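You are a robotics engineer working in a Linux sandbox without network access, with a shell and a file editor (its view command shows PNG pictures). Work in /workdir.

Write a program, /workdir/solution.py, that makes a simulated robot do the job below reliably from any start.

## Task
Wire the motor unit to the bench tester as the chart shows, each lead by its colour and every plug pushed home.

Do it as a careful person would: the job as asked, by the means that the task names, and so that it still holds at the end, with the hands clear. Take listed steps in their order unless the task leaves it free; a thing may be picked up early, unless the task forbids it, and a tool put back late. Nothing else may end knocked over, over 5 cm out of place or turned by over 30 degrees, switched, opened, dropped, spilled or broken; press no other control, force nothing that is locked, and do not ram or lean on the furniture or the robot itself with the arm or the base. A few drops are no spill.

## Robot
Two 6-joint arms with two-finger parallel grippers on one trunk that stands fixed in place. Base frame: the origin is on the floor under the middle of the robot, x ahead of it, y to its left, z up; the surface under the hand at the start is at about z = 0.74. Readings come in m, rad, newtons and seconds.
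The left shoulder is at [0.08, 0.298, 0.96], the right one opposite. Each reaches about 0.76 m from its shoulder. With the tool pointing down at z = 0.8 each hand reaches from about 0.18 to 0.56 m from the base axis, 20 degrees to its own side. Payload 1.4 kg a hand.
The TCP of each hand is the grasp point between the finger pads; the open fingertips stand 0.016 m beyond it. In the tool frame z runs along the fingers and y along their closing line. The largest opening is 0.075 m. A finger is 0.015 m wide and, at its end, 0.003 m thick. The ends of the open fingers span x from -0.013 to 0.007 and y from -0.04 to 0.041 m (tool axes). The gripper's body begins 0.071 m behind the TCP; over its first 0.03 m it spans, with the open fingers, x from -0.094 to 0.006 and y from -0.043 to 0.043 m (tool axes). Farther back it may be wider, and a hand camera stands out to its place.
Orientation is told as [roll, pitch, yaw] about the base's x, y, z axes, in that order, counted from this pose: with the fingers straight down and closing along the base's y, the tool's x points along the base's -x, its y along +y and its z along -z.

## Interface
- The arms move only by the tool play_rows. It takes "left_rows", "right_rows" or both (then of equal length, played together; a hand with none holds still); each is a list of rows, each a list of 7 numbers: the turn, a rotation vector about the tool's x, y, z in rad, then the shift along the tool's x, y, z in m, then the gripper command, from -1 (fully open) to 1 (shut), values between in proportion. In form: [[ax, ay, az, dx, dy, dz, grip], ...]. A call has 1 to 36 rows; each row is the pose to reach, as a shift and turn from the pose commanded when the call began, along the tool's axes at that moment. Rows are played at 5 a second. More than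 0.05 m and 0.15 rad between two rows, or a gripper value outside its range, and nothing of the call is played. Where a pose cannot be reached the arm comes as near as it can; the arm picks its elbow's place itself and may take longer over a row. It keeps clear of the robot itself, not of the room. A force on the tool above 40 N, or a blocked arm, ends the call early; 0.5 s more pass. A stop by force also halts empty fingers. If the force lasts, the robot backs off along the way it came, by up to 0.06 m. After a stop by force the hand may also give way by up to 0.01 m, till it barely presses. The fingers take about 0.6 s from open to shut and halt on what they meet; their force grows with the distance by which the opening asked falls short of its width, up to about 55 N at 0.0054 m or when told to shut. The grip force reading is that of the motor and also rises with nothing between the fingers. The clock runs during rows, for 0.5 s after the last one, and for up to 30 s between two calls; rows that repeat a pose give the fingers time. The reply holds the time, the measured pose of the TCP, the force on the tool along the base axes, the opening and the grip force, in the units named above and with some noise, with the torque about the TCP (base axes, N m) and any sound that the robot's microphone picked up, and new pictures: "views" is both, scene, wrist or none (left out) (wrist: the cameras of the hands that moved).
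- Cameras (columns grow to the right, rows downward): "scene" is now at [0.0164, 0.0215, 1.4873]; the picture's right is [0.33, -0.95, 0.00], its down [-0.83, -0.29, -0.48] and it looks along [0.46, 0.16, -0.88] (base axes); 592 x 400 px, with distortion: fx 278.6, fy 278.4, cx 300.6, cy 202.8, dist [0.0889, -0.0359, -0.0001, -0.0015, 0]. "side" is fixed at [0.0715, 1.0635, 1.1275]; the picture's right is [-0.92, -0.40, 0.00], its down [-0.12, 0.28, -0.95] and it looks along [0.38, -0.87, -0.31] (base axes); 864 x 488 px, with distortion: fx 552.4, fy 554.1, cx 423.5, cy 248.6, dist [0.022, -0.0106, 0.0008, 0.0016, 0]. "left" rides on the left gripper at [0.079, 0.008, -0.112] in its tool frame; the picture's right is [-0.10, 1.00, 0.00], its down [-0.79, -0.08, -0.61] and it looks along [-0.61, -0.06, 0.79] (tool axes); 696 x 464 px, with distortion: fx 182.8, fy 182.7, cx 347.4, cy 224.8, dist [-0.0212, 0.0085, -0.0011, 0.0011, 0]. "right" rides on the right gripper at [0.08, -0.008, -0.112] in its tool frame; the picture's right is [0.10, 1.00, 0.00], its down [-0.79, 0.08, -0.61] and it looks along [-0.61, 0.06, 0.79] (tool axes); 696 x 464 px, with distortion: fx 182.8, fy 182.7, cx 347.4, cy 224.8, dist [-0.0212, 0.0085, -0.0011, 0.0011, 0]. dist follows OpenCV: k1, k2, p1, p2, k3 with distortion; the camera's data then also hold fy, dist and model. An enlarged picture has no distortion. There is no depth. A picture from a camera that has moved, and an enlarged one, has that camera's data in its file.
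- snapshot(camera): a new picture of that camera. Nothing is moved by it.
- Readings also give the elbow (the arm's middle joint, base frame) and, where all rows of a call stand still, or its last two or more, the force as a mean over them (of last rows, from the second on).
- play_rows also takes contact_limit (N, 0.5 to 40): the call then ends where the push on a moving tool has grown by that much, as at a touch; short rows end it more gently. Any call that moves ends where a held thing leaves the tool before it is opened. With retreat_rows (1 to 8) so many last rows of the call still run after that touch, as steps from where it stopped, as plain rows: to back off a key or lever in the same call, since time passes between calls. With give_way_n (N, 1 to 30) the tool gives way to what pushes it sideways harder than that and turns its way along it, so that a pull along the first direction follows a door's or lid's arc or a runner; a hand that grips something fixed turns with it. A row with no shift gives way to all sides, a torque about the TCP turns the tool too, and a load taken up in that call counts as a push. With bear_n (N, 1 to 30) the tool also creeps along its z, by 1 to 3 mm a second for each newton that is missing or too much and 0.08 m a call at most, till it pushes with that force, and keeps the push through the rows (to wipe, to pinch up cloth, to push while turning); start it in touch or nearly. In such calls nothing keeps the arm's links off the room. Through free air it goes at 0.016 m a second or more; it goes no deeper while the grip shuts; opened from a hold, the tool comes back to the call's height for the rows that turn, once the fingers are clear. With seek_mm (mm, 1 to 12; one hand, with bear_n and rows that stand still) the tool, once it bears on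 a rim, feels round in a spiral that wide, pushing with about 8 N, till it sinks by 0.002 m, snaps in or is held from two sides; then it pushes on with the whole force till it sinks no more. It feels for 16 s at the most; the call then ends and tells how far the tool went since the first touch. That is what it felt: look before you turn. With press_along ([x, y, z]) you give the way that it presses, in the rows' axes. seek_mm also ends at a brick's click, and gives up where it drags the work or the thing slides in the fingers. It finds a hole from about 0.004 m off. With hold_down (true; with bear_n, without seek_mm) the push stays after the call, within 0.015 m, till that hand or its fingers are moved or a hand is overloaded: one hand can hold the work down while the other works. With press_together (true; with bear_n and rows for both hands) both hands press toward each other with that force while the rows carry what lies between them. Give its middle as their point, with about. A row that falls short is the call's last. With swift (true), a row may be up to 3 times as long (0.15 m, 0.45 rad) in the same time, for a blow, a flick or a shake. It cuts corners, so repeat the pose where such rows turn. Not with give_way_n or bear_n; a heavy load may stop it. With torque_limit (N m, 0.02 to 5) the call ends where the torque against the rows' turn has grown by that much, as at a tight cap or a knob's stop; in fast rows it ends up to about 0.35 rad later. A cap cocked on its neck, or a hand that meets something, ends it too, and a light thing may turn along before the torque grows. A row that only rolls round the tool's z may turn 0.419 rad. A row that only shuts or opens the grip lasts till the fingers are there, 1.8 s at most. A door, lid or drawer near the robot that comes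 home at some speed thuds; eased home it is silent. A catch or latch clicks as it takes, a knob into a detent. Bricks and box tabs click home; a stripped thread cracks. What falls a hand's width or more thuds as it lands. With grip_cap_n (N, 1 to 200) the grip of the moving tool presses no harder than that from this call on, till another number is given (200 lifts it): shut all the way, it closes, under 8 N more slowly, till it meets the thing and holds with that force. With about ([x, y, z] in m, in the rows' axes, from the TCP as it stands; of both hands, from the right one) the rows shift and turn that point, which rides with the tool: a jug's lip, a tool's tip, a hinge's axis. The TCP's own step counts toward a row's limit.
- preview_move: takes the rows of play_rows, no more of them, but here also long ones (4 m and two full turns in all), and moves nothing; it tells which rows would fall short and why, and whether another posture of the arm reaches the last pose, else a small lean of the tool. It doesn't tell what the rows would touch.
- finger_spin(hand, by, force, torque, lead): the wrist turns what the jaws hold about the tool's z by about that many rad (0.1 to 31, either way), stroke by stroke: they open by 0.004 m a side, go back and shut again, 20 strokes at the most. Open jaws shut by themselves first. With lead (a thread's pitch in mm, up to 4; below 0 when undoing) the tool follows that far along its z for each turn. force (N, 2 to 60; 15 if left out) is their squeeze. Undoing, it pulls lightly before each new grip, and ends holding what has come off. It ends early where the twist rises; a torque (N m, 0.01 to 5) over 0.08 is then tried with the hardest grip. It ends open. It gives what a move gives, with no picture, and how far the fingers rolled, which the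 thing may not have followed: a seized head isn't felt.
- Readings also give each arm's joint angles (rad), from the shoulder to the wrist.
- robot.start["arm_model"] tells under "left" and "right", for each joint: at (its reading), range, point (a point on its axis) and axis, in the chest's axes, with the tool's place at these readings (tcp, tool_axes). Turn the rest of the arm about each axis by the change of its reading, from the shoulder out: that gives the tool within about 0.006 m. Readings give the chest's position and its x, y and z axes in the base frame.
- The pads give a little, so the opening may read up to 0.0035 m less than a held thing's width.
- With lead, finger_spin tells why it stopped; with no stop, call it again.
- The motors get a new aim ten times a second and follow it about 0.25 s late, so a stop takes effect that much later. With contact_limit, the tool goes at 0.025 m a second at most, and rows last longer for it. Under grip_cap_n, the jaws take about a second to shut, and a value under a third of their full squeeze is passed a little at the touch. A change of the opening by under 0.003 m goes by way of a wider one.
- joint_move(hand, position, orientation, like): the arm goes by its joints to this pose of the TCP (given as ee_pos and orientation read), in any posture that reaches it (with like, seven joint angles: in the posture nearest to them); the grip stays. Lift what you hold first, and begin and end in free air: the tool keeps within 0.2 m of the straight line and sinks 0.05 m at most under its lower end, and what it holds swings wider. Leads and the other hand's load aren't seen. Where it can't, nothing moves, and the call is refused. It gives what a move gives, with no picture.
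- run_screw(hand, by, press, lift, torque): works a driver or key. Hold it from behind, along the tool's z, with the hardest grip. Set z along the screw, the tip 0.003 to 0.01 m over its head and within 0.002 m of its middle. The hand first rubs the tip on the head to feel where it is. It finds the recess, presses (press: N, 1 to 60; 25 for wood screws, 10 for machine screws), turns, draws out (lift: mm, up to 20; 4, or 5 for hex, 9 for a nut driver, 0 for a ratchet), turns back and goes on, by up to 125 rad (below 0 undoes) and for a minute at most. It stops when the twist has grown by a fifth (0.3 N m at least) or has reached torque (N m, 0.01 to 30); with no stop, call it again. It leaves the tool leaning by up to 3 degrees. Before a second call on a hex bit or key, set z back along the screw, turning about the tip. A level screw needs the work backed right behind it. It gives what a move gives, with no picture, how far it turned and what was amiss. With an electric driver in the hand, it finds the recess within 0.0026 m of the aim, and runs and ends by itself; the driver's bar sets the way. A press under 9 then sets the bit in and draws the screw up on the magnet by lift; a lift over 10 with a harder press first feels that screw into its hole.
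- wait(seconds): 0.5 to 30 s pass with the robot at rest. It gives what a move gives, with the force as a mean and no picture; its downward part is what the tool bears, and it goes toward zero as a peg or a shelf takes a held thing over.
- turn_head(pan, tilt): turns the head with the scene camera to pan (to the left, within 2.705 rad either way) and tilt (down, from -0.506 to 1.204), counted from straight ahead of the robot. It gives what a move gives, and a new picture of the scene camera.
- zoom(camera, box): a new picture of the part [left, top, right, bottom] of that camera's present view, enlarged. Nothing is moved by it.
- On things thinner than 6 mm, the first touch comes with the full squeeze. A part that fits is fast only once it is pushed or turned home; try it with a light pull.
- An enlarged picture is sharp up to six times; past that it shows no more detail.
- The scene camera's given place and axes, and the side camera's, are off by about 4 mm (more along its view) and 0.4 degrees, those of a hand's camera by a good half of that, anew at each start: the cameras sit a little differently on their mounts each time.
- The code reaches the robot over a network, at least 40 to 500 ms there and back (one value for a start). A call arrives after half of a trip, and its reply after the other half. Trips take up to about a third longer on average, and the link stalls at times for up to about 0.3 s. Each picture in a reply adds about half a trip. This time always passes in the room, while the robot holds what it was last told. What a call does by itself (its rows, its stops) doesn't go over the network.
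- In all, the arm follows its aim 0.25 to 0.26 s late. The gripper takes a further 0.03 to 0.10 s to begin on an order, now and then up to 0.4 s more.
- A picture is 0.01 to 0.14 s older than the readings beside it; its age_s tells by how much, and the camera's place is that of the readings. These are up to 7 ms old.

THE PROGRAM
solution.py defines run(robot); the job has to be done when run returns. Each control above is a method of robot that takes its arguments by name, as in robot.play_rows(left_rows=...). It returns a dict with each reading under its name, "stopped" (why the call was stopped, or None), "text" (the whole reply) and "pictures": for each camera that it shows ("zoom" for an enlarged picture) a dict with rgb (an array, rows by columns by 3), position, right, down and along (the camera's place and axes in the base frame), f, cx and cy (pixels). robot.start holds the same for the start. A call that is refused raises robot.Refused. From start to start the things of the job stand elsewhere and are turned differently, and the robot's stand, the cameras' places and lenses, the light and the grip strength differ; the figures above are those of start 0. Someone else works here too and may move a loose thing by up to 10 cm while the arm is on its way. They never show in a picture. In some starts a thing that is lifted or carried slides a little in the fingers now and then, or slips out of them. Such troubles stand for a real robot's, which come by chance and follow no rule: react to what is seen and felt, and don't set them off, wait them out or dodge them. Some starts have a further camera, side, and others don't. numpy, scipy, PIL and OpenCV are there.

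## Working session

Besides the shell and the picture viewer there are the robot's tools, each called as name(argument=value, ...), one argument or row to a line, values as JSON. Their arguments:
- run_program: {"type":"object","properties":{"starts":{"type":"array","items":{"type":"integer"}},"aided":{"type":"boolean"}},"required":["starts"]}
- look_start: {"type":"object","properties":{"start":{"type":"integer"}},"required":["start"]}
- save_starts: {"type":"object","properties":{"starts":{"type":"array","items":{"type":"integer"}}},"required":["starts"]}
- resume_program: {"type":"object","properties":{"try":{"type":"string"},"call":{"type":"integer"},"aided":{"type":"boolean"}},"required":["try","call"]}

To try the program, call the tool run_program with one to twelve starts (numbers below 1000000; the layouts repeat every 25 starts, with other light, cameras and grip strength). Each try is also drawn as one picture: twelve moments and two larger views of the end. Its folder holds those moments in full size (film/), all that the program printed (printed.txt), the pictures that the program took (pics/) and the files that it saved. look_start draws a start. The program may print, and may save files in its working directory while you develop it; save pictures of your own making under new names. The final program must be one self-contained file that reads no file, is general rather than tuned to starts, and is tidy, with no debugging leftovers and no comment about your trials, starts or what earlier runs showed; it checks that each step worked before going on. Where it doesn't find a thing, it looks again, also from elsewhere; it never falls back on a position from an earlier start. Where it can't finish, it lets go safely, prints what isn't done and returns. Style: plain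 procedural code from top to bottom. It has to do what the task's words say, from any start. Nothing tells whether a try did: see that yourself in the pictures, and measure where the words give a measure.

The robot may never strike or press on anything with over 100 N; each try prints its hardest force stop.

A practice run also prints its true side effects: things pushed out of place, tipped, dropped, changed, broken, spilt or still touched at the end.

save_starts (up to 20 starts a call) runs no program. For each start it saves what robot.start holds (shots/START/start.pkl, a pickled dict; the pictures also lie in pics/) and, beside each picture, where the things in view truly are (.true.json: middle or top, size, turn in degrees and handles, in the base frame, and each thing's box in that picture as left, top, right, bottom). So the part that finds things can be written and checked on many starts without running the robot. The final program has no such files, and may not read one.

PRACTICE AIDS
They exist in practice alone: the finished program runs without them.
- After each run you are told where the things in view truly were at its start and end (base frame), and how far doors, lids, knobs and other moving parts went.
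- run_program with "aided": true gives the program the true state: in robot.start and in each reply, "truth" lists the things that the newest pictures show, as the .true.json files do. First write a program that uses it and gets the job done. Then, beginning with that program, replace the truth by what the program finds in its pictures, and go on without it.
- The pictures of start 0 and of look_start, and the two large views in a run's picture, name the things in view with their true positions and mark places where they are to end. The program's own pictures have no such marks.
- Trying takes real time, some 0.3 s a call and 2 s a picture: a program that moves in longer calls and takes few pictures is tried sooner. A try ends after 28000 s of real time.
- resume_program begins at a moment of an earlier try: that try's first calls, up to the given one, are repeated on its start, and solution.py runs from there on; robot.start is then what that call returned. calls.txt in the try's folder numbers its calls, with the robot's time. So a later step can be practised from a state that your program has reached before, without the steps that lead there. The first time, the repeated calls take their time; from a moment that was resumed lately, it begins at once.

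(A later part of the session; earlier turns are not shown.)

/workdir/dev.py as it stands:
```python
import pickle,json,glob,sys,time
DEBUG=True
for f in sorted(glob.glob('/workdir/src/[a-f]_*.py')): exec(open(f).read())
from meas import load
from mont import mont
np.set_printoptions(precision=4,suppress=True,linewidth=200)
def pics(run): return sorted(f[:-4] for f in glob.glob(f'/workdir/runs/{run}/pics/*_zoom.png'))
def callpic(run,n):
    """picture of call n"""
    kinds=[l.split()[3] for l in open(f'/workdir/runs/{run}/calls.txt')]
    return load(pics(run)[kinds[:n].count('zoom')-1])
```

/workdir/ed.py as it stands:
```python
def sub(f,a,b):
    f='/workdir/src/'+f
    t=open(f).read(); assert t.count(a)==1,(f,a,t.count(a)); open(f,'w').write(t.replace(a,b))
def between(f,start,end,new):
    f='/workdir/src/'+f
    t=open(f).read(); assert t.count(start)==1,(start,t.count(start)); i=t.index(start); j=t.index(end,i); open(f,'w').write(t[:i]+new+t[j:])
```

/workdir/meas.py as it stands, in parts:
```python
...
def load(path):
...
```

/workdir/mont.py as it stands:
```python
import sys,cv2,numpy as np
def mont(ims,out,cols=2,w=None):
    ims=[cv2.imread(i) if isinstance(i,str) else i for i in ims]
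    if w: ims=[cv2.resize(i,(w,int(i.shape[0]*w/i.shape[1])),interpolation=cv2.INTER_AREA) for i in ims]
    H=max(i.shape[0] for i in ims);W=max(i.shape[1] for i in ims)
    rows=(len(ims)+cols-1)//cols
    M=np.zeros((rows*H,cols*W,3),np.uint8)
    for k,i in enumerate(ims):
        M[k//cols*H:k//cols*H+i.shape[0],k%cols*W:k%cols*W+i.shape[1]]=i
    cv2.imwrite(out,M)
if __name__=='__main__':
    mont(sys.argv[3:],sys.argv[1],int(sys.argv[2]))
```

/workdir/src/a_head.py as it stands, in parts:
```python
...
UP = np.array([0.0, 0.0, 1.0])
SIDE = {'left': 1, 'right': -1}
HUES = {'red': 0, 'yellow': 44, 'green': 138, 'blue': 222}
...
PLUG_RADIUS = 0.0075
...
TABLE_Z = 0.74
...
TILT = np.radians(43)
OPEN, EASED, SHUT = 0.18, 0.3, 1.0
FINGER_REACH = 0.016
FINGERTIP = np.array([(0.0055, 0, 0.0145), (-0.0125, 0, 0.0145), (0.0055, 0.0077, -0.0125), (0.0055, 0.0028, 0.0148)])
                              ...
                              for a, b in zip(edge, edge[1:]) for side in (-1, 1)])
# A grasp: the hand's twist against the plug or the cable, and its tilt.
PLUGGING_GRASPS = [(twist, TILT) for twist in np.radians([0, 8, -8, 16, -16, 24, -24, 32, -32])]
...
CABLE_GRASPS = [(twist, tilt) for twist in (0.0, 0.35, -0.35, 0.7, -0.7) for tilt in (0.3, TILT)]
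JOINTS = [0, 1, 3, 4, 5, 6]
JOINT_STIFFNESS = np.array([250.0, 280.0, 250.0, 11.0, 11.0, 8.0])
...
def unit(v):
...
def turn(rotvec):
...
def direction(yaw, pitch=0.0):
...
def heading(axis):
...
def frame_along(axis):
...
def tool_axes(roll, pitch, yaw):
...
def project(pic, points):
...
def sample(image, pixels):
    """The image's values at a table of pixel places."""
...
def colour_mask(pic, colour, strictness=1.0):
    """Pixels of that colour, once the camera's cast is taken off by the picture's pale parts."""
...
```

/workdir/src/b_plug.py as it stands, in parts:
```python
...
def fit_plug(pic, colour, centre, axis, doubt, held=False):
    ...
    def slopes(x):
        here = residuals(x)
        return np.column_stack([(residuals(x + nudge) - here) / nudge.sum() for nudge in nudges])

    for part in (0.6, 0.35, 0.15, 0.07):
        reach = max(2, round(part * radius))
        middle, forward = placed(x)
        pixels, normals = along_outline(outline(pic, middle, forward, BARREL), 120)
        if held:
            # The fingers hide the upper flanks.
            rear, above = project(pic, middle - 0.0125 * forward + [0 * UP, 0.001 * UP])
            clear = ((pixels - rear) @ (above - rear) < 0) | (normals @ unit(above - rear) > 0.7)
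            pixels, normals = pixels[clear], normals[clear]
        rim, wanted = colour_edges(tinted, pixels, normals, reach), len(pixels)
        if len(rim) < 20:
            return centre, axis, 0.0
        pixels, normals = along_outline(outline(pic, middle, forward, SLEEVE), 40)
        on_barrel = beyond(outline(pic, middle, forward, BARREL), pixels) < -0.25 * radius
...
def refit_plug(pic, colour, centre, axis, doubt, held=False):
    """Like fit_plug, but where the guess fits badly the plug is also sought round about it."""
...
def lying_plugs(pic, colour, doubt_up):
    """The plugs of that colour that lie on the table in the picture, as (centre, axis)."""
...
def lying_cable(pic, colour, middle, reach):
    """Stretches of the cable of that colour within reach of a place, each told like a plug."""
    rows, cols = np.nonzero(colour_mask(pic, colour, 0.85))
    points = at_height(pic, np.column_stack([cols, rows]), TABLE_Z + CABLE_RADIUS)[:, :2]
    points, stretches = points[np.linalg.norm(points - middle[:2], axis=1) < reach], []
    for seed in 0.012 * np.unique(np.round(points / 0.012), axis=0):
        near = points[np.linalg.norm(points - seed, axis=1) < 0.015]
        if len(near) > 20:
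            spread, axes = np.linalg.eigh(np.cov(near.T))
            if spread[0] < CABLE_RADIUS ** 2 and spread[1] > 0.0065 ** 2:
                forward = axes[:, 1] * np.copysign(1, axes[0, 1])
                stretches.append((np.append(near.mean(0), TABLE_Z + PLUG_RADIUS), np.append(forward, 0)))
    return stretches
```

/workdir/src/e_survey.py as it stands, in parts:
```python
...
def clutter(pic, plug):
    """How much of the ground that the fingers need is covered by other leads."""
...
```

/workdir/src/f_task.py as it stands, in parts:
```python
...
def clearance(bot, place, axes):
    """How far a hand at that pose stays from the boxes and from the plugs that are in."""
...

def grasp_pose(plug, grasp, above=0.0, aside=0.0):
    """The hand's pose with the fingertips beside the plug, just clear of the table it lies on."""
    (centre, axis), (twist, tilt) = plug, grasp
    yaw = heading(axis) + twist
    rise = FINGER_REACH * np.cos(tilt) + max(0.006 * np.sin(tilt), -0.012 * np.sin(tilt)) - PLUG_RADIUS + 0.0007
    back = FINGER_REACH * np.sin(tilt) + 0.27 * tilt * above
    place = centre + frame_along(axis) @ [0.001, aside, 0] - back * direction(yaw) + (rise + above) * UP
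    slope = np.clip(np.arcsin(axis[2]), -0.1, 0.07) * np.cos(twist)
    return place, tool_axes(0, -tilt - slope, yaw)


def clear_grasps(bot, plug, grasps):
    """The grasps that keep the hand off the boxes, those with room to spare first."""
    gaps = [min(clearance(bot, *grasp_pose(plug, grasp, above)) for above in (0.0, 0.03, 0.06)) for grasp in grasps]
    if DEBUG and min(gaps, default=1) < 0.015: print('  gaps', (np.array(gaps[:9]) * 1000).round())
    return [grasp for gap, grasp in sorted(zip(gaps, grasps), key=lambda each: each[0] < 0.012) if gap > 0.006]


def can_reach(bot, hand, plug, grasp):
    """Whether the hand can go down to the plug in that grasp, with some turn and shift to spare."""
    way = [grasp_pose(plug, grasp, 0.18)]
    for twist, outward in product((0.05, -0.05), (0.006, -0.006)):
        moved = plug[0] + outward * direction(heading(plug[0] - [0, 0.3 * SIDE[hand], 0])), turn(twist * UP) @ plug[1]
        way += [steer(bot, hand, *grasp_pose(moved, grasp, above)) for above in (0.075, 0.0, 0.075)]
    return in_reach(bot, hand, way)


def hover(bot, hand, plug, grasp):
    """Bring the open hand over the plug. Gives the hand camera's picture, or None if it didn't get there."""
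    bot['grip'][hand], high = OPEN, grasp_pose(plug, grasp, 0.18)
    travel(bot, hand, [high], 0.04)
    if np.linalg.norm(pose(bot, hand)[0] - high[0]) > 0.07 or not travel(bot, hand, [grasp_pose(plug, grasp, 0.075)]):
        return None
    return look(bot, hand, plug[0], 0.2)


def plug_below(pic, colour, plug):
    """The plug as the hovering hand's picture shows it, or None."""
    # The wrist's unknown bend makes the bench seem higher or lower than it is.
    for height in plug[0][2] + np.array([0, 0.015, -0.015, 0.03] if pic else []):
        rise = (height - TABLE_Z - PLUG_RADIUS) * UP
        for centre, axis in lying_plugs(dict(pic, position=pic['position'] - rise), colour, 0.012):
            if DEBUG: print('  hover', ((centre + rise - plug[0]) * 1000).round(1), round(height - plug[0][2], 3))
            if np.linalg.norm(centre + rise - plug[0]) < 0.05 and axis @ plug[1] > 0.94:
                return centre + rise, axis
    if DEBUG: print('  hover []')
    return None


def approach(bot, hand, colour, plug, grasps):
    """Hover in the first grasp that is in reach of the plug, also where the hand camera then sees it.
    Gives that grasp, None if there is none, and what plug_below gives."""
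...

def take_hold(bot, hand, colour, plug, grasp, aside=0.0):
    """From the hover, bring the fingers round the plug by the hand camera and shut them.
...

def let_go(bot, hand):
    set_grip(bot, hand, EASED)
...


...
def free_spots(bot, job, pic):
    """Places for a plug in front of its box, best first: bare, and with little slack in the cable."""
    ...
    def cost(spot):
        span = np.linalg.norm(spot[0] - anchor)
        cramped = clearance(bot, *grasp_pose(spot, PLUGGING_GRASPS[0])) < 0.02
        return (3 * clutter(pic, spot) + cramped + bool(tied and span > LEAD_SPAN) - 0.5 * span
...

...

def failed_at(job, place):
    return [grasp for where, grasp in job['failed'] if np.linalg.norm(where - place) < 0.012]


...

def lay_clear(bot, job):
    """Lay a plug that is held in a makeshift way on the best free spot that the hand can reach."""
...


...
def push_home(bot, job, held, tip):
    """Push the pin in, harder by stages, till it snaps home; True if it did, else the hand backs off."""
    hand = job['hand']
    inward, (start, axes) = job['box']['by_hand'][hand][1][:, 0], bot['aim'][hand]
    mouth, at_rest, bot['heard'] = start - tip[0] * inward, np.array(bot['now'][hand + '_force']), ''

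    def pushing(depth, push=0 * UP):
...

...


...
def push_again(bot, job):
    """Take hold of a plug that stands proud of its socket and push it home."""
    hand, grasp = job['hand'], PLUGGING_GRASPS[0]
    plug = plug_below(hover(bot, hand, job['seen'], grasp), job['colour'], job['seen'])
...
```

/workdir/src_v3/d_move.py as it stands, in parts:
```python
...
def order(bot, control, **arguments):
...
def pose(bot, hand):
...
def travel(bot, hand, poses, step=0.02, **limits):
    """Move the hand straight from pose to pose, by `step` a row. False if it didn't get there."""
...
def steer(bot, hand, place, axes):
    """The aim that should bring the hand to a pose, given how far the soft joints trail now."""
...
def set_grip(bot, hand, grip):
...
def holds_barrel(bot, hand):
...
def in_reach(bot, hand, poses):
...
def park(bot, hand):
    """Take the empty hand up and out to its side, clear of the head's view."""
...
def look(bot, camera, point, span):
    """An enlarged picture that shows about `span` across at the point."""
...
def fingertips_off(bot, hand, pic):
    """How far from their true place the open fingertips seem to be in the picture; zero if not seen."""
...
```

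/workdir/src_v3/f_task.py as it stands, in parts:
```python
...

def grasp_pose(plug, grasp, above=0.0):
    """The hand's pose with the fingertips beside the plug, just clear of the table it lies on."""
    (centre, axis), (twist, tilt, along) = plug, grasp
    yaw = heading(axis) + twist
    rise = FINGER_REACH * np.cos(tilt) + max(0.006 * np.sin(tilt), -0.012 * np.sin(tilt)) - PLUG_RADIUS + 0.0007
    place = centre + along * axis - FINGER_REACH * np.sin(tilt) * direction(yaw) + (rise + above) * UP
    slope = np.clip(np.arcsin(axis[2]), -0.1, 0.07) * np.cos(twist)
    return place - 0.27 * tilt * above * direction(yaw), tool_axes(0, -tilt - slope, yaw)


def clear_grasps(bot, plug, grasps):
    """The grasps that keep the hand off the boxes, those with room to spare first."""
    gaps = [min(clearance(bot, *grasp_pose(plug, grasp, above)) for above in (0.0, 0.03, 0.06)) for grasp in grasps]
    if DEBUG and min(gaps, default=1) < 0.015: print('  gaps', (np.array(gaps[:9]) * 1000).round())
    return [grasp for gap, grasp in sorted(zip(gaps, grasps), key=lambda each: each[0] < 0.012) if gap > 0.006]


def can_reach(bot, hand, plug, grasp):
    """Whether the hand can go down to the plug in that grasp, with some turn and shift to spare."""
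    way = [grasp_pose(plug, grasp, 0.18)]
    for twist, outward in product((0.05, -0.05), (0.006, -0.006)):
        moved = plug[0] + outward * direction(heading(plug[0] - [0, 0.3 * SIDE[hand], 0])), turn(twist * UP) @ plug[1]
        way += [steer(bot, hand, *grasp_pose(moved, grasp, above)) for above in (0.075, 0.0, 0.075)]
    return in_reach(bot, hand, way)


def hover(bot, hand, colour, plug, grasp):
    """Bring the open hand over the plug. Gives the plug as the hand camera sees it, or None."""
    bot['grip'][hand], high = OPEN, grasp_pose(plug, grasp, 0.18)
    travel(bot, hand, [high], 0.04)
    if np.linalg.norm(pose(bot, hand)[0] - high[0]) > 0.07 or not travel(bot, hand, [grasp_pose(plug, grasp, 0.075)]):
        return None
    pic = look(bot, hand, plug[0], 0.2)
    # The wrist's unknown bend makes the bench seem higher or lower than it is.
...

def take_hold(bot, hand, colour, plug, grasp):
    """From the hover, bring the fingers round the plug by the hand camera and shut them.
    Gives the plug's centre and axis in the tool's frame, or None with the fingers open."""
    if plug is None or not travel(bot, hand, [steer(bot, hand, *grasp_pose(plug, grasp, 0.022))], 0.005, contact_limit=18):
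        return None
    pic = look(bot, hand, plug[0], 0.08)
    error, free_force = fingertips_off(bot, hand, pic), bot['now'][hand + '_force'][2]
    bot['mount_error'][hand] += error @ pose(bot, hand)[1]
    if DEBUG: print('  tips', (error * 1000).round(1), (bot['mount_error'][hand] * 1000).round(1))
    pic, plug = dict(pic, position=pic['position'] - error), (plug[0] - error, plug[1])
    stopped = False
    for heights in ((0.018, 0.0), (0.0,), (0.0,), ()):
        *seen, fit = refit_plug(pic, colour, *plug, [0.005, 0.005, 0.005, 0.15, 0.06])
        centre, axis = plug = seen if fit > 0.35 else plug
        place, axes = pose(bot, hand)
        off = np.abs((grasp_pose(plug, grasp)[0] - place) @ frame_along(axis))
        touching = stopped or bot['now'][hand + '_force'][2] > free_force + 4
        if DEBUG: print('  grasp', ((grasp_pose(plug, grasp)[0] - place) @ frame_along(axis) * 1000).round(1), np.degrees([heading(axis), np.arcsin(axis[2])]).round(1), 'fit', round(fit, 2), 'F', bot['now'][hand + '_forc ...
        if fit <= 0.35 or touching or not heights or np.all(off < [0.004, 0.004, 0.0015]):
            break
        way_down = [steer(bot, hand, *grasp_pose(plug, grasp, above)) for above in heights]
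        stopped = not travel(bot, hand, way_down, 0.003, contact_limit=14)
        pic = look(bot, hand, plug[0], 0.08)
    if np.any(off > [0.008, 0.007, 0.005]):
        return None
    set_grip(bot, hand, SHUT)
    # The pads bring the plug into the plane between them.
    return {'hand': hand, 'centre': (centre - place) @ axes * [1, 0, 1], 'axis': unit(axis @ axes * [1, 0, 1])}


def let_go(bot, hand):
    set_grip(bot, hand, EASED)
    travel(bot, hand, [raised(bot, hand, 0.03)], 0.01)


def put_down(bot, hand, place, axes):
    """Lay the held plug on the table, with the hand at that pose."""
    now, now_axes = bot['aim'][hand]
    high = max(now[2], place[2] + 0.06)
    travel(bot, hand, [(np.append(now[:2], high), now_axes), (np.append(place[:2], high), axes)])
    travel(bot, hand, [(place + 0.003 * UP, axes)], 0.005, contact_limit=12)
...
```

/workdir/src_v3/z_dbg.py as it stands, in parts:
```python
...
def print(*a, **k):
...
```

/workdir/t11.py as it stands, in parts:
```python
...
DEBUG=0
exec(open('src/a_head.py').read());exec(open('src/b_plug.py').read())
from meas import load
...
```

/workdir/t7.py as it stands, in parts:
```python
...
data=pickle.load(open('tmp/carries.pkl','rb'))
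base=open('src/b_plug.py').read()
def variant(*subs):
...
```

```bash
cd /workdir; python3 summ.py 023; for s in 1016 1005; do echo "-- $s"; awk '/CABLE/{f=1} f' runs/023_start$s/log.txt | grep -v -e ' face ' -e '^      held' -e '^    tip' -e '^check' -e gaps| cut -c1-190 | head -24; done
```

```text
023_start1005 <Tb 28s Fz10> Tb6 Mb4 <Tg 120s Fz12> Mg4 Tg6 My4 Mr4 Tr4 <Ty 329s CABLE0.034 w0.0> <Ty 353s CABLE0.049 w0.0018 stopped*1> Ty4(398s face25) | min -0.1 OK
023_start1016 <Mb 10s stopped*1> <Tb 34s stopped*1> Tb5 Mb4 <Mg 123s stopped*1> Mg4 Tg5 My4 <Mr 274s Fz12> Mr4 Tr4 | min -1.0 low plug is not home in socket 4 from the left of the tester
023_start1017 <Mb 9s stopped*1> Tb8(44s MISS) Mb4 Mg1(147s room*1 NOSNAP) Mg5 Tg4 <Mr 244s CABLE0.057 w0.0018> <My 273s CABLE0.037 w0.0> <My 296s CABLE0.059 w0.0> <My 319s CABLE0.126 w0.0003> <My 347s CABLE0.045 w0.0> <Mr 370s stopped*1> Mr4 Ty4 <Tr 457s aside> Tr4 <My 501s CABLE0.083 w0.0> <My 525s CABLE0.187 w0.0> <My 549s CABLE0.077 w0.0029 pop*1> <My 580s CABLE0.079 w0.0> Mb4 <My 647s CABLE0.184 w0.0> <My 670s CABLE0.069 w0.0026 pop*1> <My 702s CABLE0.073 w0.0> <My 725s CABLE0.094 w0.0> | min -1.5 plug is not home in socket 2 from the left of the motor unit
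-- 1016
=== 371 s tester yellow try 1 CABLE right 16
=== 371 s tester yellow try 1 None left
  ! 202 preview_move left hand would fall short: row 1, 2, 3, 4, 5, 6, 7, 8, 9, 10, 11, 12, 13 (row 1: joint 6 at its end (1 is at the shoulder); short by 0.48 m and 0.593 rad; no clear post
=== 371 s tester yellow try 1 CABLE left 16
  #203 found tester yellow [ 0.4214 -0.2533  0.7475] -71.0 clutter 0.0
=== 371 s tester yellow try 2  right
=== 371 s tester yellow try 2 None right
  ! 204 preview_move right hand would fall short: row 1, 2, 3, 4, 5, 6, 7, 8, 9, 10, 11, 12, 13 (row 1: joint 6 at its end (1 is at the shoulder); short by 0.236 m and 1.292 rad; another pos
=== 371 s tester yellow try 2 CABLE right 16
=== 371 s tester yellow try 2 None left
  ! 205 preview_move left hand would fall short: row 1, 2, 3, 4, 5, 6, 7, 8, 9, 10, 11, 12, 13 (row 1: joint 6 at its end (1 is at the shoulder); short by 0.479 m and 0.593 rad; no clear pos
=== 371 s tester yellow try 2 CABLE left 16
  #206 found tester yellow [ 0.4214 -0.2533  0.7475] -71.0 clutter 0.0
=== 371 s tester yellow try 3  right
=== 371 s tester yellow try 3 None right
  ! 207 preview_move right hand would fall short: row 1, 2, 3, 4, 5, 6, 7, 8, 9, 10, 11, 12, 13 (row 1: joint 6 at its end (1 is at the shoulder); short by 0.236 m and 1.292 rad; another pos
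=== 371 s tester yellow try 3 CABLE right 16
=== 371 s tester yellow try 3 None left
  ! 208 preview_move left hand would fall short: row 1, 2, 3, 4, 5, 6, 7, 8, 9, 10, 11, 12, 13 (row 1: joint 6 at its end (1 is at the shoulder); short by 0.479 m and 0.593 rad; no clear pos
=== 371 s tester yellow try 3 CABLE left 16
  #209 found tester yellow [ 0.4214 -0.2534  0.7475] -71.0 clutter 0.0
=== 371 s tester yellow try 4  right
=== 371 s tester yellow try 4 None right
  ! 210 preview_move right hand would fall short: row 1, 2, 3, 4, 5, 6, 7, 8, 9, 10, 11, 12, 13 (row 1: joint 6 at its end (1 is at the shoulder); short by 0.236 m and 1.292 rad; another pos
-- 1005
=== 329 s tester yellow try 1 CABLE right 20
  grasp is right [0.7  0.75] [ 0.5126 -0.3141  0.7475] -61.0 dist 0.034 clutter 0.0
  #197   cable [16.4  4.1  0. ] 11
  pinch [  0.6   0.9 -13. ] width 0.0 [-2.6, 0.2, 5.6]
  #200   #204 found tester yellow [ 0.5272 -0.3471  0.7475] -69.0 clutter 0.0
=== 353 s tester yellow try 2  right
=== 353 s tester yellow try 2 None right
  ! 205 preview_move right hand would fall short: row 1, 2, 3, 4, 5, 7, 8, 10 (row 1: joint 4 at its end (1 is at the shoulder); short by 0.174 m and 0.209 rad; another posture of the arm re
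  ! 206 preview_move right hand would fall short: row 1, 2, 3, 4, 5, 6, 7, 8, 9, 10, 11, 12, 13 (row 1: joint 6 at its end (1 is at the shoulder); short by 0.233 m and 1.239 rad; no clear po
  ! 207 preview_move right hand would fall short: row 1 (row 1: joint 4 at its end (1 is at the shoulder); short by 0.009 m and 0.017 rad; another posture of the arm reaches the last pose)
  ! 208 preview_move right hand would fall short: row 1 (row 1: joint 4 at its end (1 is at the shoulder); short by 0.074 m and 0.105 rad; another posture of the arm reaches the last pose)
=== 353 s tester yellow try 2 CABLE right 18
  grasp is right [0.35 0.75] [ 0.5106 -0.3012  0.7475] -73.0 dist 0.049 clutter 0.0
  #212   cable [5.3 2.7 0. ] 11
  pinch [ 5.8  2.7 -4. ] width 0.0018 [-1.1, 1.4, 6.9]
  #215   lay at [ 0.4603 -0.4193  0.7475] -40.0 1.0
  ! 218 play_rows stopped in row 10 (right hand): the force on the tool changed by as much as was asked; the commanded pose now lies on the row's line, as far along as the tool got
  #222 found tester yellow [ 0.4863 -0.3933  0.7476] -17.0 clutter 0.0
=== 383 s tester yellow try 3  right
  grasp is right [0.   0.75]
  #226   hover [ 3.6 -4.4 12.7] 0.0
  #229   tips [ 0.4 -0.1  0.1] [ 1.4  1.3 -0.6] 
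  grasp [  0.1  -2.3 -21.6] [-16.    3.9] fit 0.89 F [0.6, 0.3, 2.6]
  #231   grasp [-0.  -1.1  0.4] [-16.    4.1] fit 0.65 F [-5.1, 1.3, 4.9]
```

```bash
cd /workdir; awk '/#113/{f=1} f' runs/023_start1017/log.txt | grep -v -e ' face ' -e '^      held' -e '^    tip' -e 'check' -e gaps -e preview_move -e '^  grasp \[' -e tips| cut -c1-170 | head -75
```

```text
(no output)
```

```bash
cd /workdir; grep -A6 'CABLE left' runs/023_start1017/log.txt | grep -v -e gaps -e preview_move -e '^--' -e '===' | cut -c1-150 | head -60; cat > t20.py <<'E'
exec(open('dev.py').read())
import re
r='023_start1017'
t=open(f'runs/{r}/log.txt').read()
ns=[int(x) for x in re.findall(r'pinch .*\n\s*#(\d+)',t)]
print(ns)
ims=[callpic(r,n)['rgb'] for n in ns[:8]]+[callpic('023_start1005',200)['rgb']]
ims=[cv2.resize(i,(426,284),interpolation=cv2.INTER_AREA) for i in ims]
cv2.imwrite('tmp/m.png',np.vstack([np.hstack(ims[i:i+3]) for i in (0,3,6)])[:,:,::-1])
E
python3 t20.py
```

```text
  grasp is left [-0.35  0.75] [0.5175 0.3581 0.7475] 43.0 dist 0.057 clutter 0.06
  #146   cable [-19.6 -17.8   0. ] 8
  pinch [ 1.7  2.5 10.8] width 0.0018 [-4.1, 0.0, 6.9]
  #149   lay at [0.4589 0.4705 0.7475] 40.0 1.0
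  grasp is left [-0.7   0.75] [0.5195 0.3581 0.7475] 65.0 dist 0.037 clutter 0.0
  #164   cable [-17.5 -11.5   0. ] 5
  pinch [ 4.4 -4.4 11.4] width 0.0 [-2.6, 0.3, 3.6]
  #167   #171 found motor unit yellow [0.5343 0.392  0.7476] 66.0 clutter 0.0
  grasp is left [-0.7   0.75] [0.5119 0.3371 0.7475] 74.0 dist 0.059 clutter 0.006
  #179   cable [-7.5  9.7  0. ] 10
  pinch [ 4.4 -3.9 10.9] width 0.0 [-7.5, -1.9, 12.0]
  #182   #186 found motor unit yellow [0.5375 0.3882 0.7476] 68.0 clutter 0.0
  grasp is left [-0.7   0.75] [0.5211 0.3461 0.7475] 70.0 dist 0.045 clutter 0.0
  #207   cable [-12.6  -1.    0. ] 8
  pinch [ 5.  -3.9 11.5] width 0.0 [-7.9, -2.0, 11.7]
  #210   #214 found motor unit red [0.4728 0.4453 0.7475] -11.0 clutter 0.0
  grasp is left [-0.7   0.75] [0.5165 0.276  0.7475] 81.0 dist 0.083 clutter 0.0
  #293   cable [-13.4  -0.7   0. ] 11
  pinch [ 3.8 -0.8  4.8] width 0.0 [-0.2, -0.7, 4.0]
  #296   #300 found motor unit yellow [0.5366 0.3561 0.7476] 73.0 clutter 0.116
  grasp is left [-0.35  0.75] [0.5121 0.1703 0.7475] 80.0 dist 0.187 clutter 0.0
  grasp is left [-0.7   0.75] [0.512  0.2882 0.7475] 76.0 dist 0.077 clutter 0.055
  #315   cable [-16.5 -10.2   0. ] 10
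  pinch [ 3.3 -0.9  8.7] width 0.0029 [-0.6, -2.3, 4.0]
  #318   lay at [0.4589 0.3805 0.7475] 40.0 1.0
  grasp is left [-0.7   0.75] [0.5113 0.2862 0.7475] 76.0 dist 0.079 clutter 0.01
  #329   cable [-8.7 13.2  0. ] 12
  grasp is left [-0.35  0.75] [0.5028 0.1803 0.7475] 79.0 dist 0.184 clutter 0.0
  #367   cable [-4.8  0.2  0. ] 12
  grasp is left [-0.7   0.75] [0.5234 0.2886 0.7475] 84.0 dist 0.069 clutter 0.0
  #378   cable [-13.2  -0.3   0. ] 10
  pinch [ 5.4  2.3 -1.6] width 0.0026 [-1.9, -0.3, 4.8]
  #381   lay at [0.4589 0.3805 0.7475] 40.0 1.0
  ! 383 play_rows heard: pop
  grasp is left [-0.7   0.75] [0.5246 0.2862 0.7475] 78.0 dist 0.073 clutter 0.0
  #392   cable [-12.7   2.1   0. ] 13
  grasp is left [-0.7   0.75] [0.5212 0.2647 0.7475] 82.0 dist 0.094 clutter 0.03
  #403   cable [-6.2 22.5  0. ] 11
[149, 167, 182, 196, 210, 296, 307, 318, 332, 370, 381, 395, 406]
```

View /workdir/tmp/m.png

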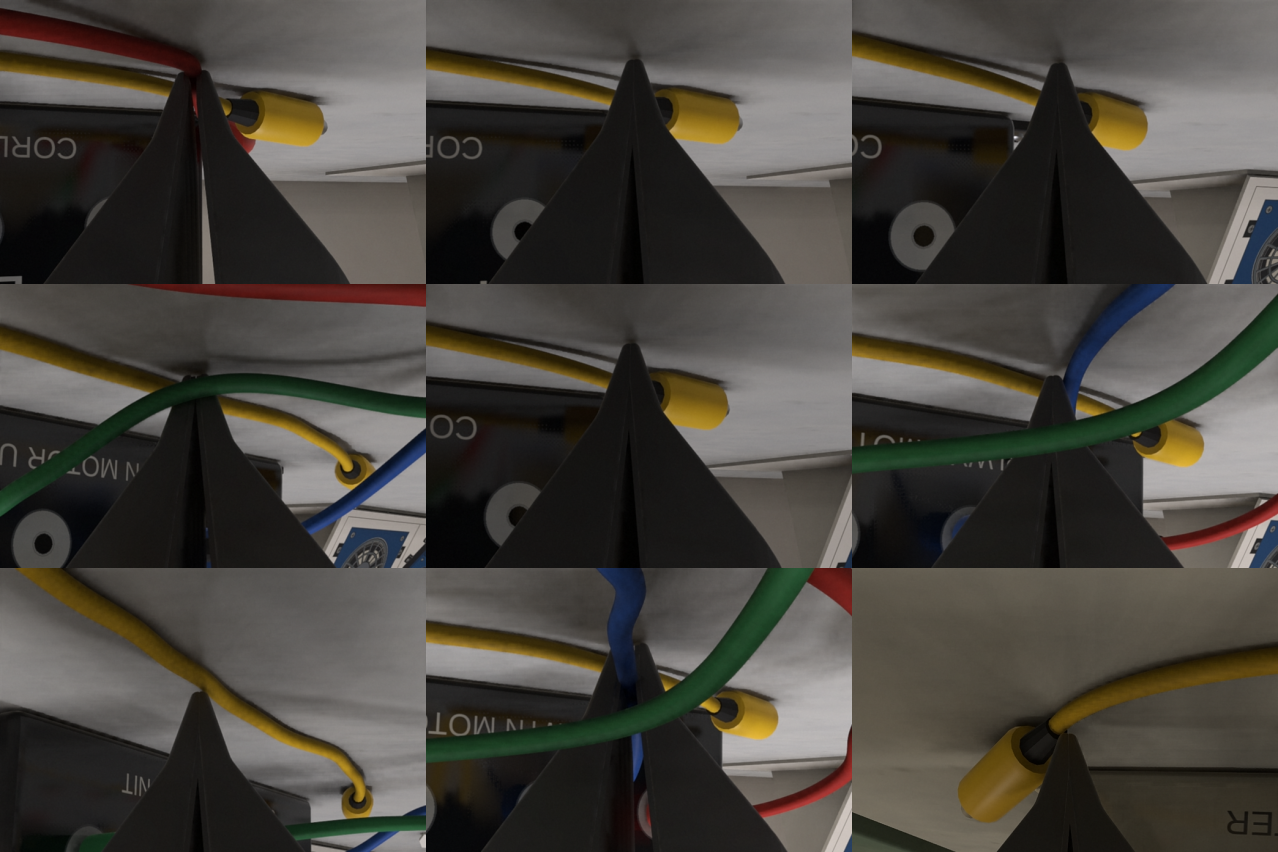

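```bash
cd /workdir; for f in runs/0{18,19,20,21,22}*/log.txt; do awk '/grasp is/{g=$0} /width/{ if (g ~ /-0.03/) print g, ($2>0.001 && $2<0.01 ? "ok":"MISS")}' $f; done | sed 's/  */ /g' | sort | uniq -c | sort -rn; grep -B1 -A12 'tester yellow try 1  right' runs/022_start1016/log.txt | cut -c1-150;  grep -A8 'tester yellow try 1  right' runs/023_start1016/log.txt | cut -c1-150
```

```text
     17  grasp is right [ 0.4 0.75 -0.03] ok
      5  grasp is right [ 0.8 0.75 -0.03] ok
      2  grasp is right [-0.4 0. -0.03] ok
      2  grasp is right [ 0. 0.75 -0.03] ok
      1  grasp is right [-0.8 -0.3 -0.03] MISS
      1  grasp is right [-0.4 0.3 -0.03] ok
      1  grasp is right [ 0.4 0.75 -0.03] MISS
      1  grasp is left [-0.8 0.75 -0.03] MISS
      1  grasp is left [-0.4 0.75 -0.03] ok
      1  grasp is left [ 0.8 -0.3 -0.03] MISS
  #217 found tester yellow [ 0.4211 -0.2511  0.7475] -70.0 clutter 0.0
=== 408 s tester yellow try 1  right
  gaps [0. 0. 0. 0. 0. 0. 0. 0. 0.]
=== 408 s tester yellow try 1 None right
  gaps [0. 0. 0. 0. 0. 0. 0. 0. 0.]
  grasp is right [-0.8  -0.3  -0.03]
  #221   hover [ 2.2  5.8 -3.9] 0.0
  ! 222 preview_move right hand would fall short: row 9, 10, 12, 13 (row 9: joint 6 at its end (1 is at the shoulder); short by 0.057 m and 0.017 rad;
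  grasp is right [-0.4   0.   -0.03]
  #226   hover [-0.1 -2.5  2.7] 0.0
  #229   tips [0. 0. 0.] [ 2.6 -0.2 -1.4]
  grasp [ -0.5   1.7 -23.1] [-69.9  -0.9] fit 0.56 F [0.3, 0.6, 2.0]
  #231   grasp [-1.2  0.3 -1.6] [-69.5  -0.2] fit 0.46 F [-0.6, -0.5, 1.4]
  #233   grasp [-0.5  0.5 -0.5] [-69.5  -0.1] fit 0.45 F [-3.5, -1.8, 4.1]
=== 371 s tester yellow try 1  right
  gaps [0. 0. 0. 0. 0. 0. 0. 0. 0.]
=== 371 s tester yellow try 1 None right
  gaps [0. 0. 0. 0. 0. 0. 0. 0. 0.]
  ! 201 preview_move right hand would fall short: row 1, 2, 3, 4, 5, 6, 7, 8, 9, 10, 11, 12, 13 (row 1: joint 6 at its end (1 is at the shoulder); sho
=== 371 s tester yellow try 1 CABLE right 16
  gaps [0. 0. 0. 0. 0. 0. 0. 0. 0.]
  gaps [0. 0. 0. 0. 0. 0. 0. 0. 0.]
  gaps [0. 0. 0. 0. 0. 0. 0. 0. 0.]
```

```bash
cd /workdir; cat > t20.py <<'E'
exec(open('dev.py').read())
r='023_start1017'
ims=[callpic(r,n)['rgb'] for n in (158,311,374,381,388,400)]
ims=[cv2.resize(i,(426,284),interpolation=cv2.INTER_AREA) for i in ims]
cv2.imwrite('tmp/m.png',np.vstack([np.hstack(ims[i:i+3]) for i in (0,3)])[:,:,::-1])
E
python3 t20.py
```

```text
(no output)
```

View /workdir/tmp/m.png

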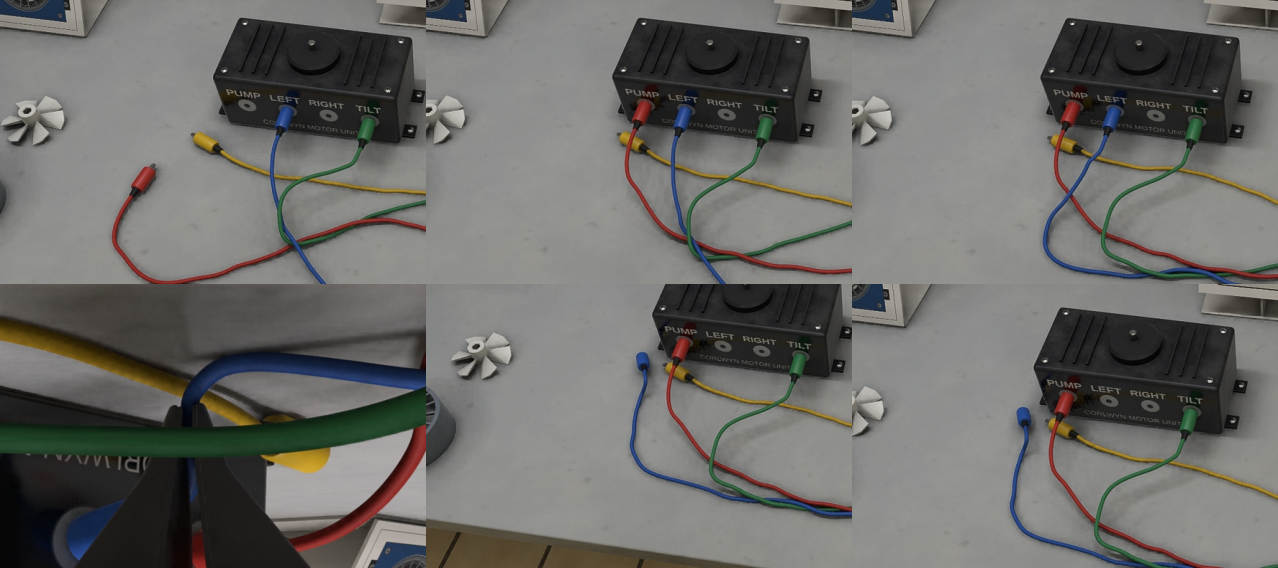

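```bash
cd /workdir; python3 - <<'E'
from ed import *
between('a_head.py',"# A grasp: the hand's","JOINTS =","""# A grasp: the hand's twist against the plug, its tilt, and its place along and aside of the plug.
PLUGGING_TURNS = [(twist, TILT) for twist in np.radians([0, 8, -8, 16, -16, 24, -24, 32, -32])]
CABLE_TURNS = [(twist + flip, tilt) for twist in (0.0, 0.4, -0.4, 0.8, -0.8) for tilt in (0.3, 0.0, TILT, -0.3)
               for flip in (0.0, np.pi)]
BARREL_TURNS = [(twist, tilt) for twist, tilt in CABLE_TURNS if abs(np.sin(twist)) < 0.5]
SQUARE_GRASP = (0.0, TILT, 0.001, 0.0)
""")
sub('b_plug.py',"""                forward = axes[:, 1] * np.copysign(1, axes[0, 1])
                stretches.append((np.append(near.mean(0), TABLE_Z + PLUG_RADIUS), np.append(forward, 0)))
""","""                stretches.append((np.append(near.mean(0), TABLE_Z + PLUG_RADIUS), np.append(axes[:, 1], 0)))
""")
between('f_task.py',"def grasp_pose(","def clear_grasps",'''def grasp_pose(plug, grasp, above=0.0):
    """The hand's pose with the fingertips beside the plug or its cable, just clear of the table."""
    (centre, axis), (twist, tilt, along, aside) = plug, grasp
    yaw = heading(axis) + twist
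    rise = FINGER_REACH * np.cos(tilt) + max(0.006 * np.sin(tilt), -0.012 * np.sin(tilt)) - PLUG_RADIUS + 0.0007
    back = FINGER_REACH * np.sin(tilt) + 0.27 * tilt * above
    place = centre + turn(heading(axis) * UP) @ [along, aside, rise + above] - back * direction(yaw)
    slope = np.clip(np.arcsin(axis[2]), -0.1, 0.07) * np.cos(twist)
    return place, tool_axes(0, -tilt - slope, yaw)


def barrel_grasps(pic, plug, turns):
    """Grasps on the barrel. Beside another lead they are set off, so that a finger comes down between the two."""
    left = frame_along(plug[1])[:, 1]
    aside = min((0.0, 0.008, -0.008), key=lambda off: clutter(pic, (plug[0] + off * left, plug[1])) + 3 * abs(off))
    return [(twist, tilt, 0.001, aside) for twist, tilt in turns]


def cable_grasps(pic, colour, plug):
    """A list of grasps for each stretch of the plug's cable, the free and near stretches first."""
    stretches = [each for each in lying_cable(pic, colour, plug[0], 0.15) if np.linalg.norm(each[0] - plug[0]) > 0.031]
    stretches.sort(key=lambda each: np.linalg.norm(each[0] - plug[0]) + clutter(pic, each))
    lists = []
    for centre, axis in stretches[::2]:
        bend = (heading(axis) - heading(plug[1]) + np.pi / 2) % np.pi - np.pi / 2
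        place = (centre - plug[0]) @ turn(heading(plug[1]) * UP)
        # A tilted fingertip meets the table a little short of where it would meet a barrel.
        lists.append([(bend + twist, tilt, *(place + 0.007 * tilt * direction(bend + twist))[:2])
                      for twist, tilt in CABLE_TURNS])
    return lists


''')
between('f_task.py',"def clear_grasps(","def take_hold",'''def clear_grasps(bot, plug, grasps):
    """The grasps that don't point backward and keep the hand off the boxes, those with room to spare first."""
    grasps = [grasp for grasp in grasps if np.cos(heading(plug[1]) + grasp[0]) > -0.6]
    gaps = [min(clearance(bot, *grasp_pose(plug, grasp, above)) for above in (0.0, 0.03, 0.06)) for grasp in grasps]
    if DEBUG and min(gaps, default=1) < 0.015: print('  gaps', (np.array(gaps) * 1000).round())
    return [grasp for gap, grasp in sorted(zip(gaps, grasps), key=lambda each: each[0] < 0.012) if gap > 0.006]


def can_reach(bot, hand, plug, grasp):
    """Whether the hand can go down to the plug in that grasp, with some turn and shift to spare."""
    way = [grasp_pose(plug, grasp, 0.18)]
    for twist, outward in product((0.05, -0.05), (0.006, -0.006)):
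        moved = plug[0] + outward * direction(heading(plug[0] - [0, 0.3 * SIDE[hand], 0])), turn(twist * UP) @ plug[1]
        way += [steer(bot, hand, *grasp_pose(moved, grasp, above)) for above in (0.075, 0.0, 0.075)]
    return in_reach(bot, hand, way)


def hover(bot, hand, colour, plug, grasp):
    """Bring the open hand over the plug. Gives the plug as the hand camera sees it, or None."""
    bot['grip'][hand], high = OPEN, grasp_pose(plug, grasp, 0.18)
    travel(bot, hand, [high], 0.04)
    if np.linalg.norm(pose(bot, hand)[0] - high[0]) > 0.07 or not travel(bot, hand, [grasp_pose(plug, grasp, 0.075)]):
        return None
    pic = look(bot, hand, plug[0], 0.2)
    # The wrist's unknown bend makes the bench seem higher or lower than it is.
    for height in plug[0][2] + np.array([0, 0.015, -0.015, 0.03]):
        rise = (height - TABLE_Z - PLUG_RADIUS) * UP
        for centre, axis in lying_plugs(dict(pic, position=pic['position'] - rise), colour, 0.012):
            if DEBUG: print('  hover', ((centre + rise - plug[0]) * 1000).round(1), round(height - plug[0][2], 3))
            if np.linalg.norm(centre + rise - plug[0]) < 0.05 and axis @ plug[1] > 0.94:
                return centre + rise, axis
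    if DEBUG: print('  hover []')
    return None


def approach(bot, hand, colour, plug, grasps):
    """Hover in the first grasp that is in reach of the plug, also where the hand camera then sees it.
    Gives that grasp, None if there is none, and what hover gives."""
    for grasp in clear_grasps(bot, plug, grasps):
        if can_reach(bot, hand, plug, grasp):
            if DEBUG: print('  grasp is', hand, np.round(grasp, 3))
            plug = hover(bot, hand, colour, plug, grasp)
            if plug is None or can_reach(bot, hand, plug, grasp):
                return grasp, plug
    return None, None


''')
between('f_task.py',"def take_hold","def let_go",'''def take_hold(bot, hand, colour, plug, grasp):
    """From the hover, bring the fingers round the barrel by the hand camera and shut them.
    Gives the plug's centre and axis in the tool's frame, or None if it isn't held."""
    if not travel(bot, hand, [steer(bot, hand, *grasp_pose(plug, grasp, 0.022))], 0.005, contact_limit=18):
        return None
    pic = look(bot, hand, plug[0], 0.08)
    error, free_force = fingertips_off(bot, hand, pic), bot['now'][hand + '_force'][2]
    bot['mount_error'][hand] += error @ pose(bot, hand)[1]
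    if DEBUG: print('  tips', (error * 1000).round(1), (bot['mount_error'][hand] * 1000).round(1), 'aside' * (grasp[3] != 0))
    pic, plug = dict(pic, position=pic['position'] - error), (plug[0] - error, plug[1])
    stopped = False
    for heights in ((0.018, 0.0), (0.0,), (0.0,), ()):
        *seen, fit = refit_plug(pic, colour, *plug, [0.005, 0.005, 0.005, 0.15, 0.06])
        centre, axis = plug = seen if fit > 0.35 else plug
        place, axes = pose(bot, hand)
        off = np.abs((grasp_pose(plug, grasp)[0] - place) @ frame_along(axis))
        touching = stopped or bot['now'][hand + '_force'][2] > free_force + 4
        if DEBUG: print('  grasp', ((grasp_pose(plug, grasp)[0] - place) @ frame_along(axis) * 1000).round(1), np.degrees([heading(axis), np.arcsin(axis[2])]).round(1), 'fit', round(fit, 2), 'F', bot['now'][hand + '_force'])
        if fit <= 0.35 or touching or not heights or np.all(off < [0.004, 0.004, 0.0015]):
            break
        way_down = [steer(bot, hand, *grasp_pose(plug, grasp, above)) for above in heights]
        stopped = not travel(bot, hand, way_down, 0.003, contact_limit=14)
        pic = look(bot, hand, plug[0], 0.08)
    if np.any(off > [0.008, 0.007, 0.005]):
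        return None
    set_grip(bot, hand, SHUT)
    # The pads bring the plug into the plane between them.
    held = {'hand': hand, 'centre': (centre - place) @ axes * [1, 0, 1], 'axis': unit(axis @ axes * [1, 0, 1])}
    return held if holds_barrel(bot, hand) else None


def pinch_cable(bot, hand, colour, plug, grasp):
    """From the hover, set the fingertips on the table on both sides of the cable and shut them.
    Gives what take_hold gives; None also where the fingers have caught another lead."""
    for above in (0.022, 0.012):
        travel(bot, hand, [steer(bot, hand, *grasp_pose(plug, grasp, above))], 0.005, contact_limit=18)
    rows = [[0.0] * 6 + [OPEN]] * 10 + [[0.0] * 6 + [SHUT]] * 5
    order(bot, 'play_rows', **{hand + '_rows': rows}, bear_n=3, press_along=(-UP @ pose(bot, hand)[1]).tolist())
    place, axes = bot['aim'][hand] = pose(bot, hand)
    bot['grip'][hand], slit = SHUT, place + np.linspace(FINGERTIP[0], [0.0055, 0, -0.01], 40) @ axes.T
    pic = look(bot, hand, slit[0], 0.08)
    caught = {each: sample(cv2.dilate(colour_mask(pic, each), np.ones((1, 15))), project(pic, slit[None])).sum()
              for each in HUES}
    if DEBUG: print('  pinch', ((grasp_pose(plug, grasp)[0] - place) @ frame_along(plug[1]) * 1000).round(1), bot['now'][hand + '_force'], caught)
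    if not 0.001 < bot['now'][hand + '_grip_width'] < 0.01 or caught[colour] < max(caught.values()):
        return None
    return {'hand': hand, 'centre': (plug[0] - place) @ axes, 'axis': plug[1] @ axes}


''')
sub('f_task.py',"grasp_pose(spot, PLUGGING_GRASPS[0])","grasp_pose(spot, SQUARE_GRASP)")
between('f_task.py',"def failed_at","def lay_clear",'''def ways_to_take(job, plug, pic, failures):
    """The ways to take a plug as (hand, purpose, grasps), best first: ready for its socket, or else
    just so that it can be moved, by its barrel or by its cable."""
    ways = [(job['hand'], 'plug in', barrel_grasps(pic, plug, PLUGGING_TURNS))] if failures < 2 else []
    for hand in sorted(SIDE, key=lambda hand: hand != job['hand']):
        ways += [(hand, 'move', barrel_grasps(pic, plug, BARREL_TURNS))] if failures < 3 else []
        ways += [(hand, 'drag', grasps) for grasps in cable_grasps(pic, job['colour'], plug)]
    return ways


def pick_up(bot, job, plug, pic):
    """Make one try for the plug, in the best way that can be done and hasn't failed at this place."""
    failed = [grasp for place, grasp in job['failed'] if np.linalg.norm(place - plug[0]) < 0.01]
    busy = [each['held']['hand'] for each in bot['jobs'] if each['held']]
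    for hand, purpose, grasps in ways_to_take(job, plug, pic, len(failed)):
        if hand in busy:
            continue
        if DEBUG: print('=== %.0f s' % bot['now']['time'], job['name'], job['colour'], 'try', job['tries'], {'plug in': '', 'move': 'None', 'drag': 'CABLE dist %.3f' % np.hypot(*grasps[2][2:])}[purpose], hand)
        untried = [grasp for grasp in grasps
                   if not any(np.allclose(grasp, each, 0, [0.1, 0.1, 0.015, 0.015]) for each in failed)]
        grasp, seen = approach(bot, hand, job['colour'], plug, untried)
        if grasp is None:
            park(bot, hand)
            continue
        if purpose == 'drag':
            held = seen and pinch_cable(bot, hand, job['colour'], seen, grasp)
        else:
            held = seen and take_hold(bot, hand, job['colour'], seen, grasp)
        if DEBUG: print('  width', bot['now'][hand + '_grip_width'], bot['now'][hand + '_grip_force'], bot['now'][hand + '_force'], 'WRONG' * (not held))
        if held:
            job['held'] = dict(held, spots=[] if purpose == 'plug in' else free_spots(bot, job, pic))
        else:
            job['failed'].append((plug[0], grasp))
            let_go(bot, hand)
            park(bot, hand)
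        return
    job['failed'] = []


''')
between('f_task.py',"    hand, grasp = job['hand'], PLUGGING_GRASPS[0]","    if held:\n        tip = sight","""    hand = job['hand']
    plug = hover(bot, hand, job['colour'], job['seen'], SQUARE_GRASP)
    held = plug and take_hold(bot, hand, job['colour'], plug, SQUARE_GRASP)
""")
E
sed -i "s/''.join(re.findall(r'dist (\\\\S+)',part))/''.join(re.findall(r'dist (\\\\S+)',m[5]))+' WRONG'*('WRONG' in part)/" summ.py; ./build.sh; cat > t20.py <<'E'
exec(open('dev.py').read())
r='023_start1017'
for n in (149,167,318,381):
    pic=callpic(r,n)
    # slit from camera pose
    st=pickle.load(open('shots/17/start.pkl','rb')); v=st['pictures']['left']
    A=tool_axes(*st['left_orientation']); P=np.array(st['left_ee_pos'])
    print(n,{c:int(colour_mask(pic,c).sum()) for c in HUES},pic['rgb'].shape,pic['f'])
E
python3 t20.py
```

```text
1242 solution.py
149 {'red': 13540, 'yellow': 18064, 'green': 0, 'blue': 0} (460, 696, 3) 1007.5
167 {'red': 0, 'yellow': 17672, 'green': 0, 'blue': 0} (460, 696, 3) 1046.9
318 {'red': 8570, 'yellow': 16603, 'green': 32174, 'blue': 9822} (460, 696, 3) 1033.8
381 {'red': 9070, 'yellow': 15260, 'green': 34002, 'blue': 20124} (460, 696, 3) 1045.8
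```

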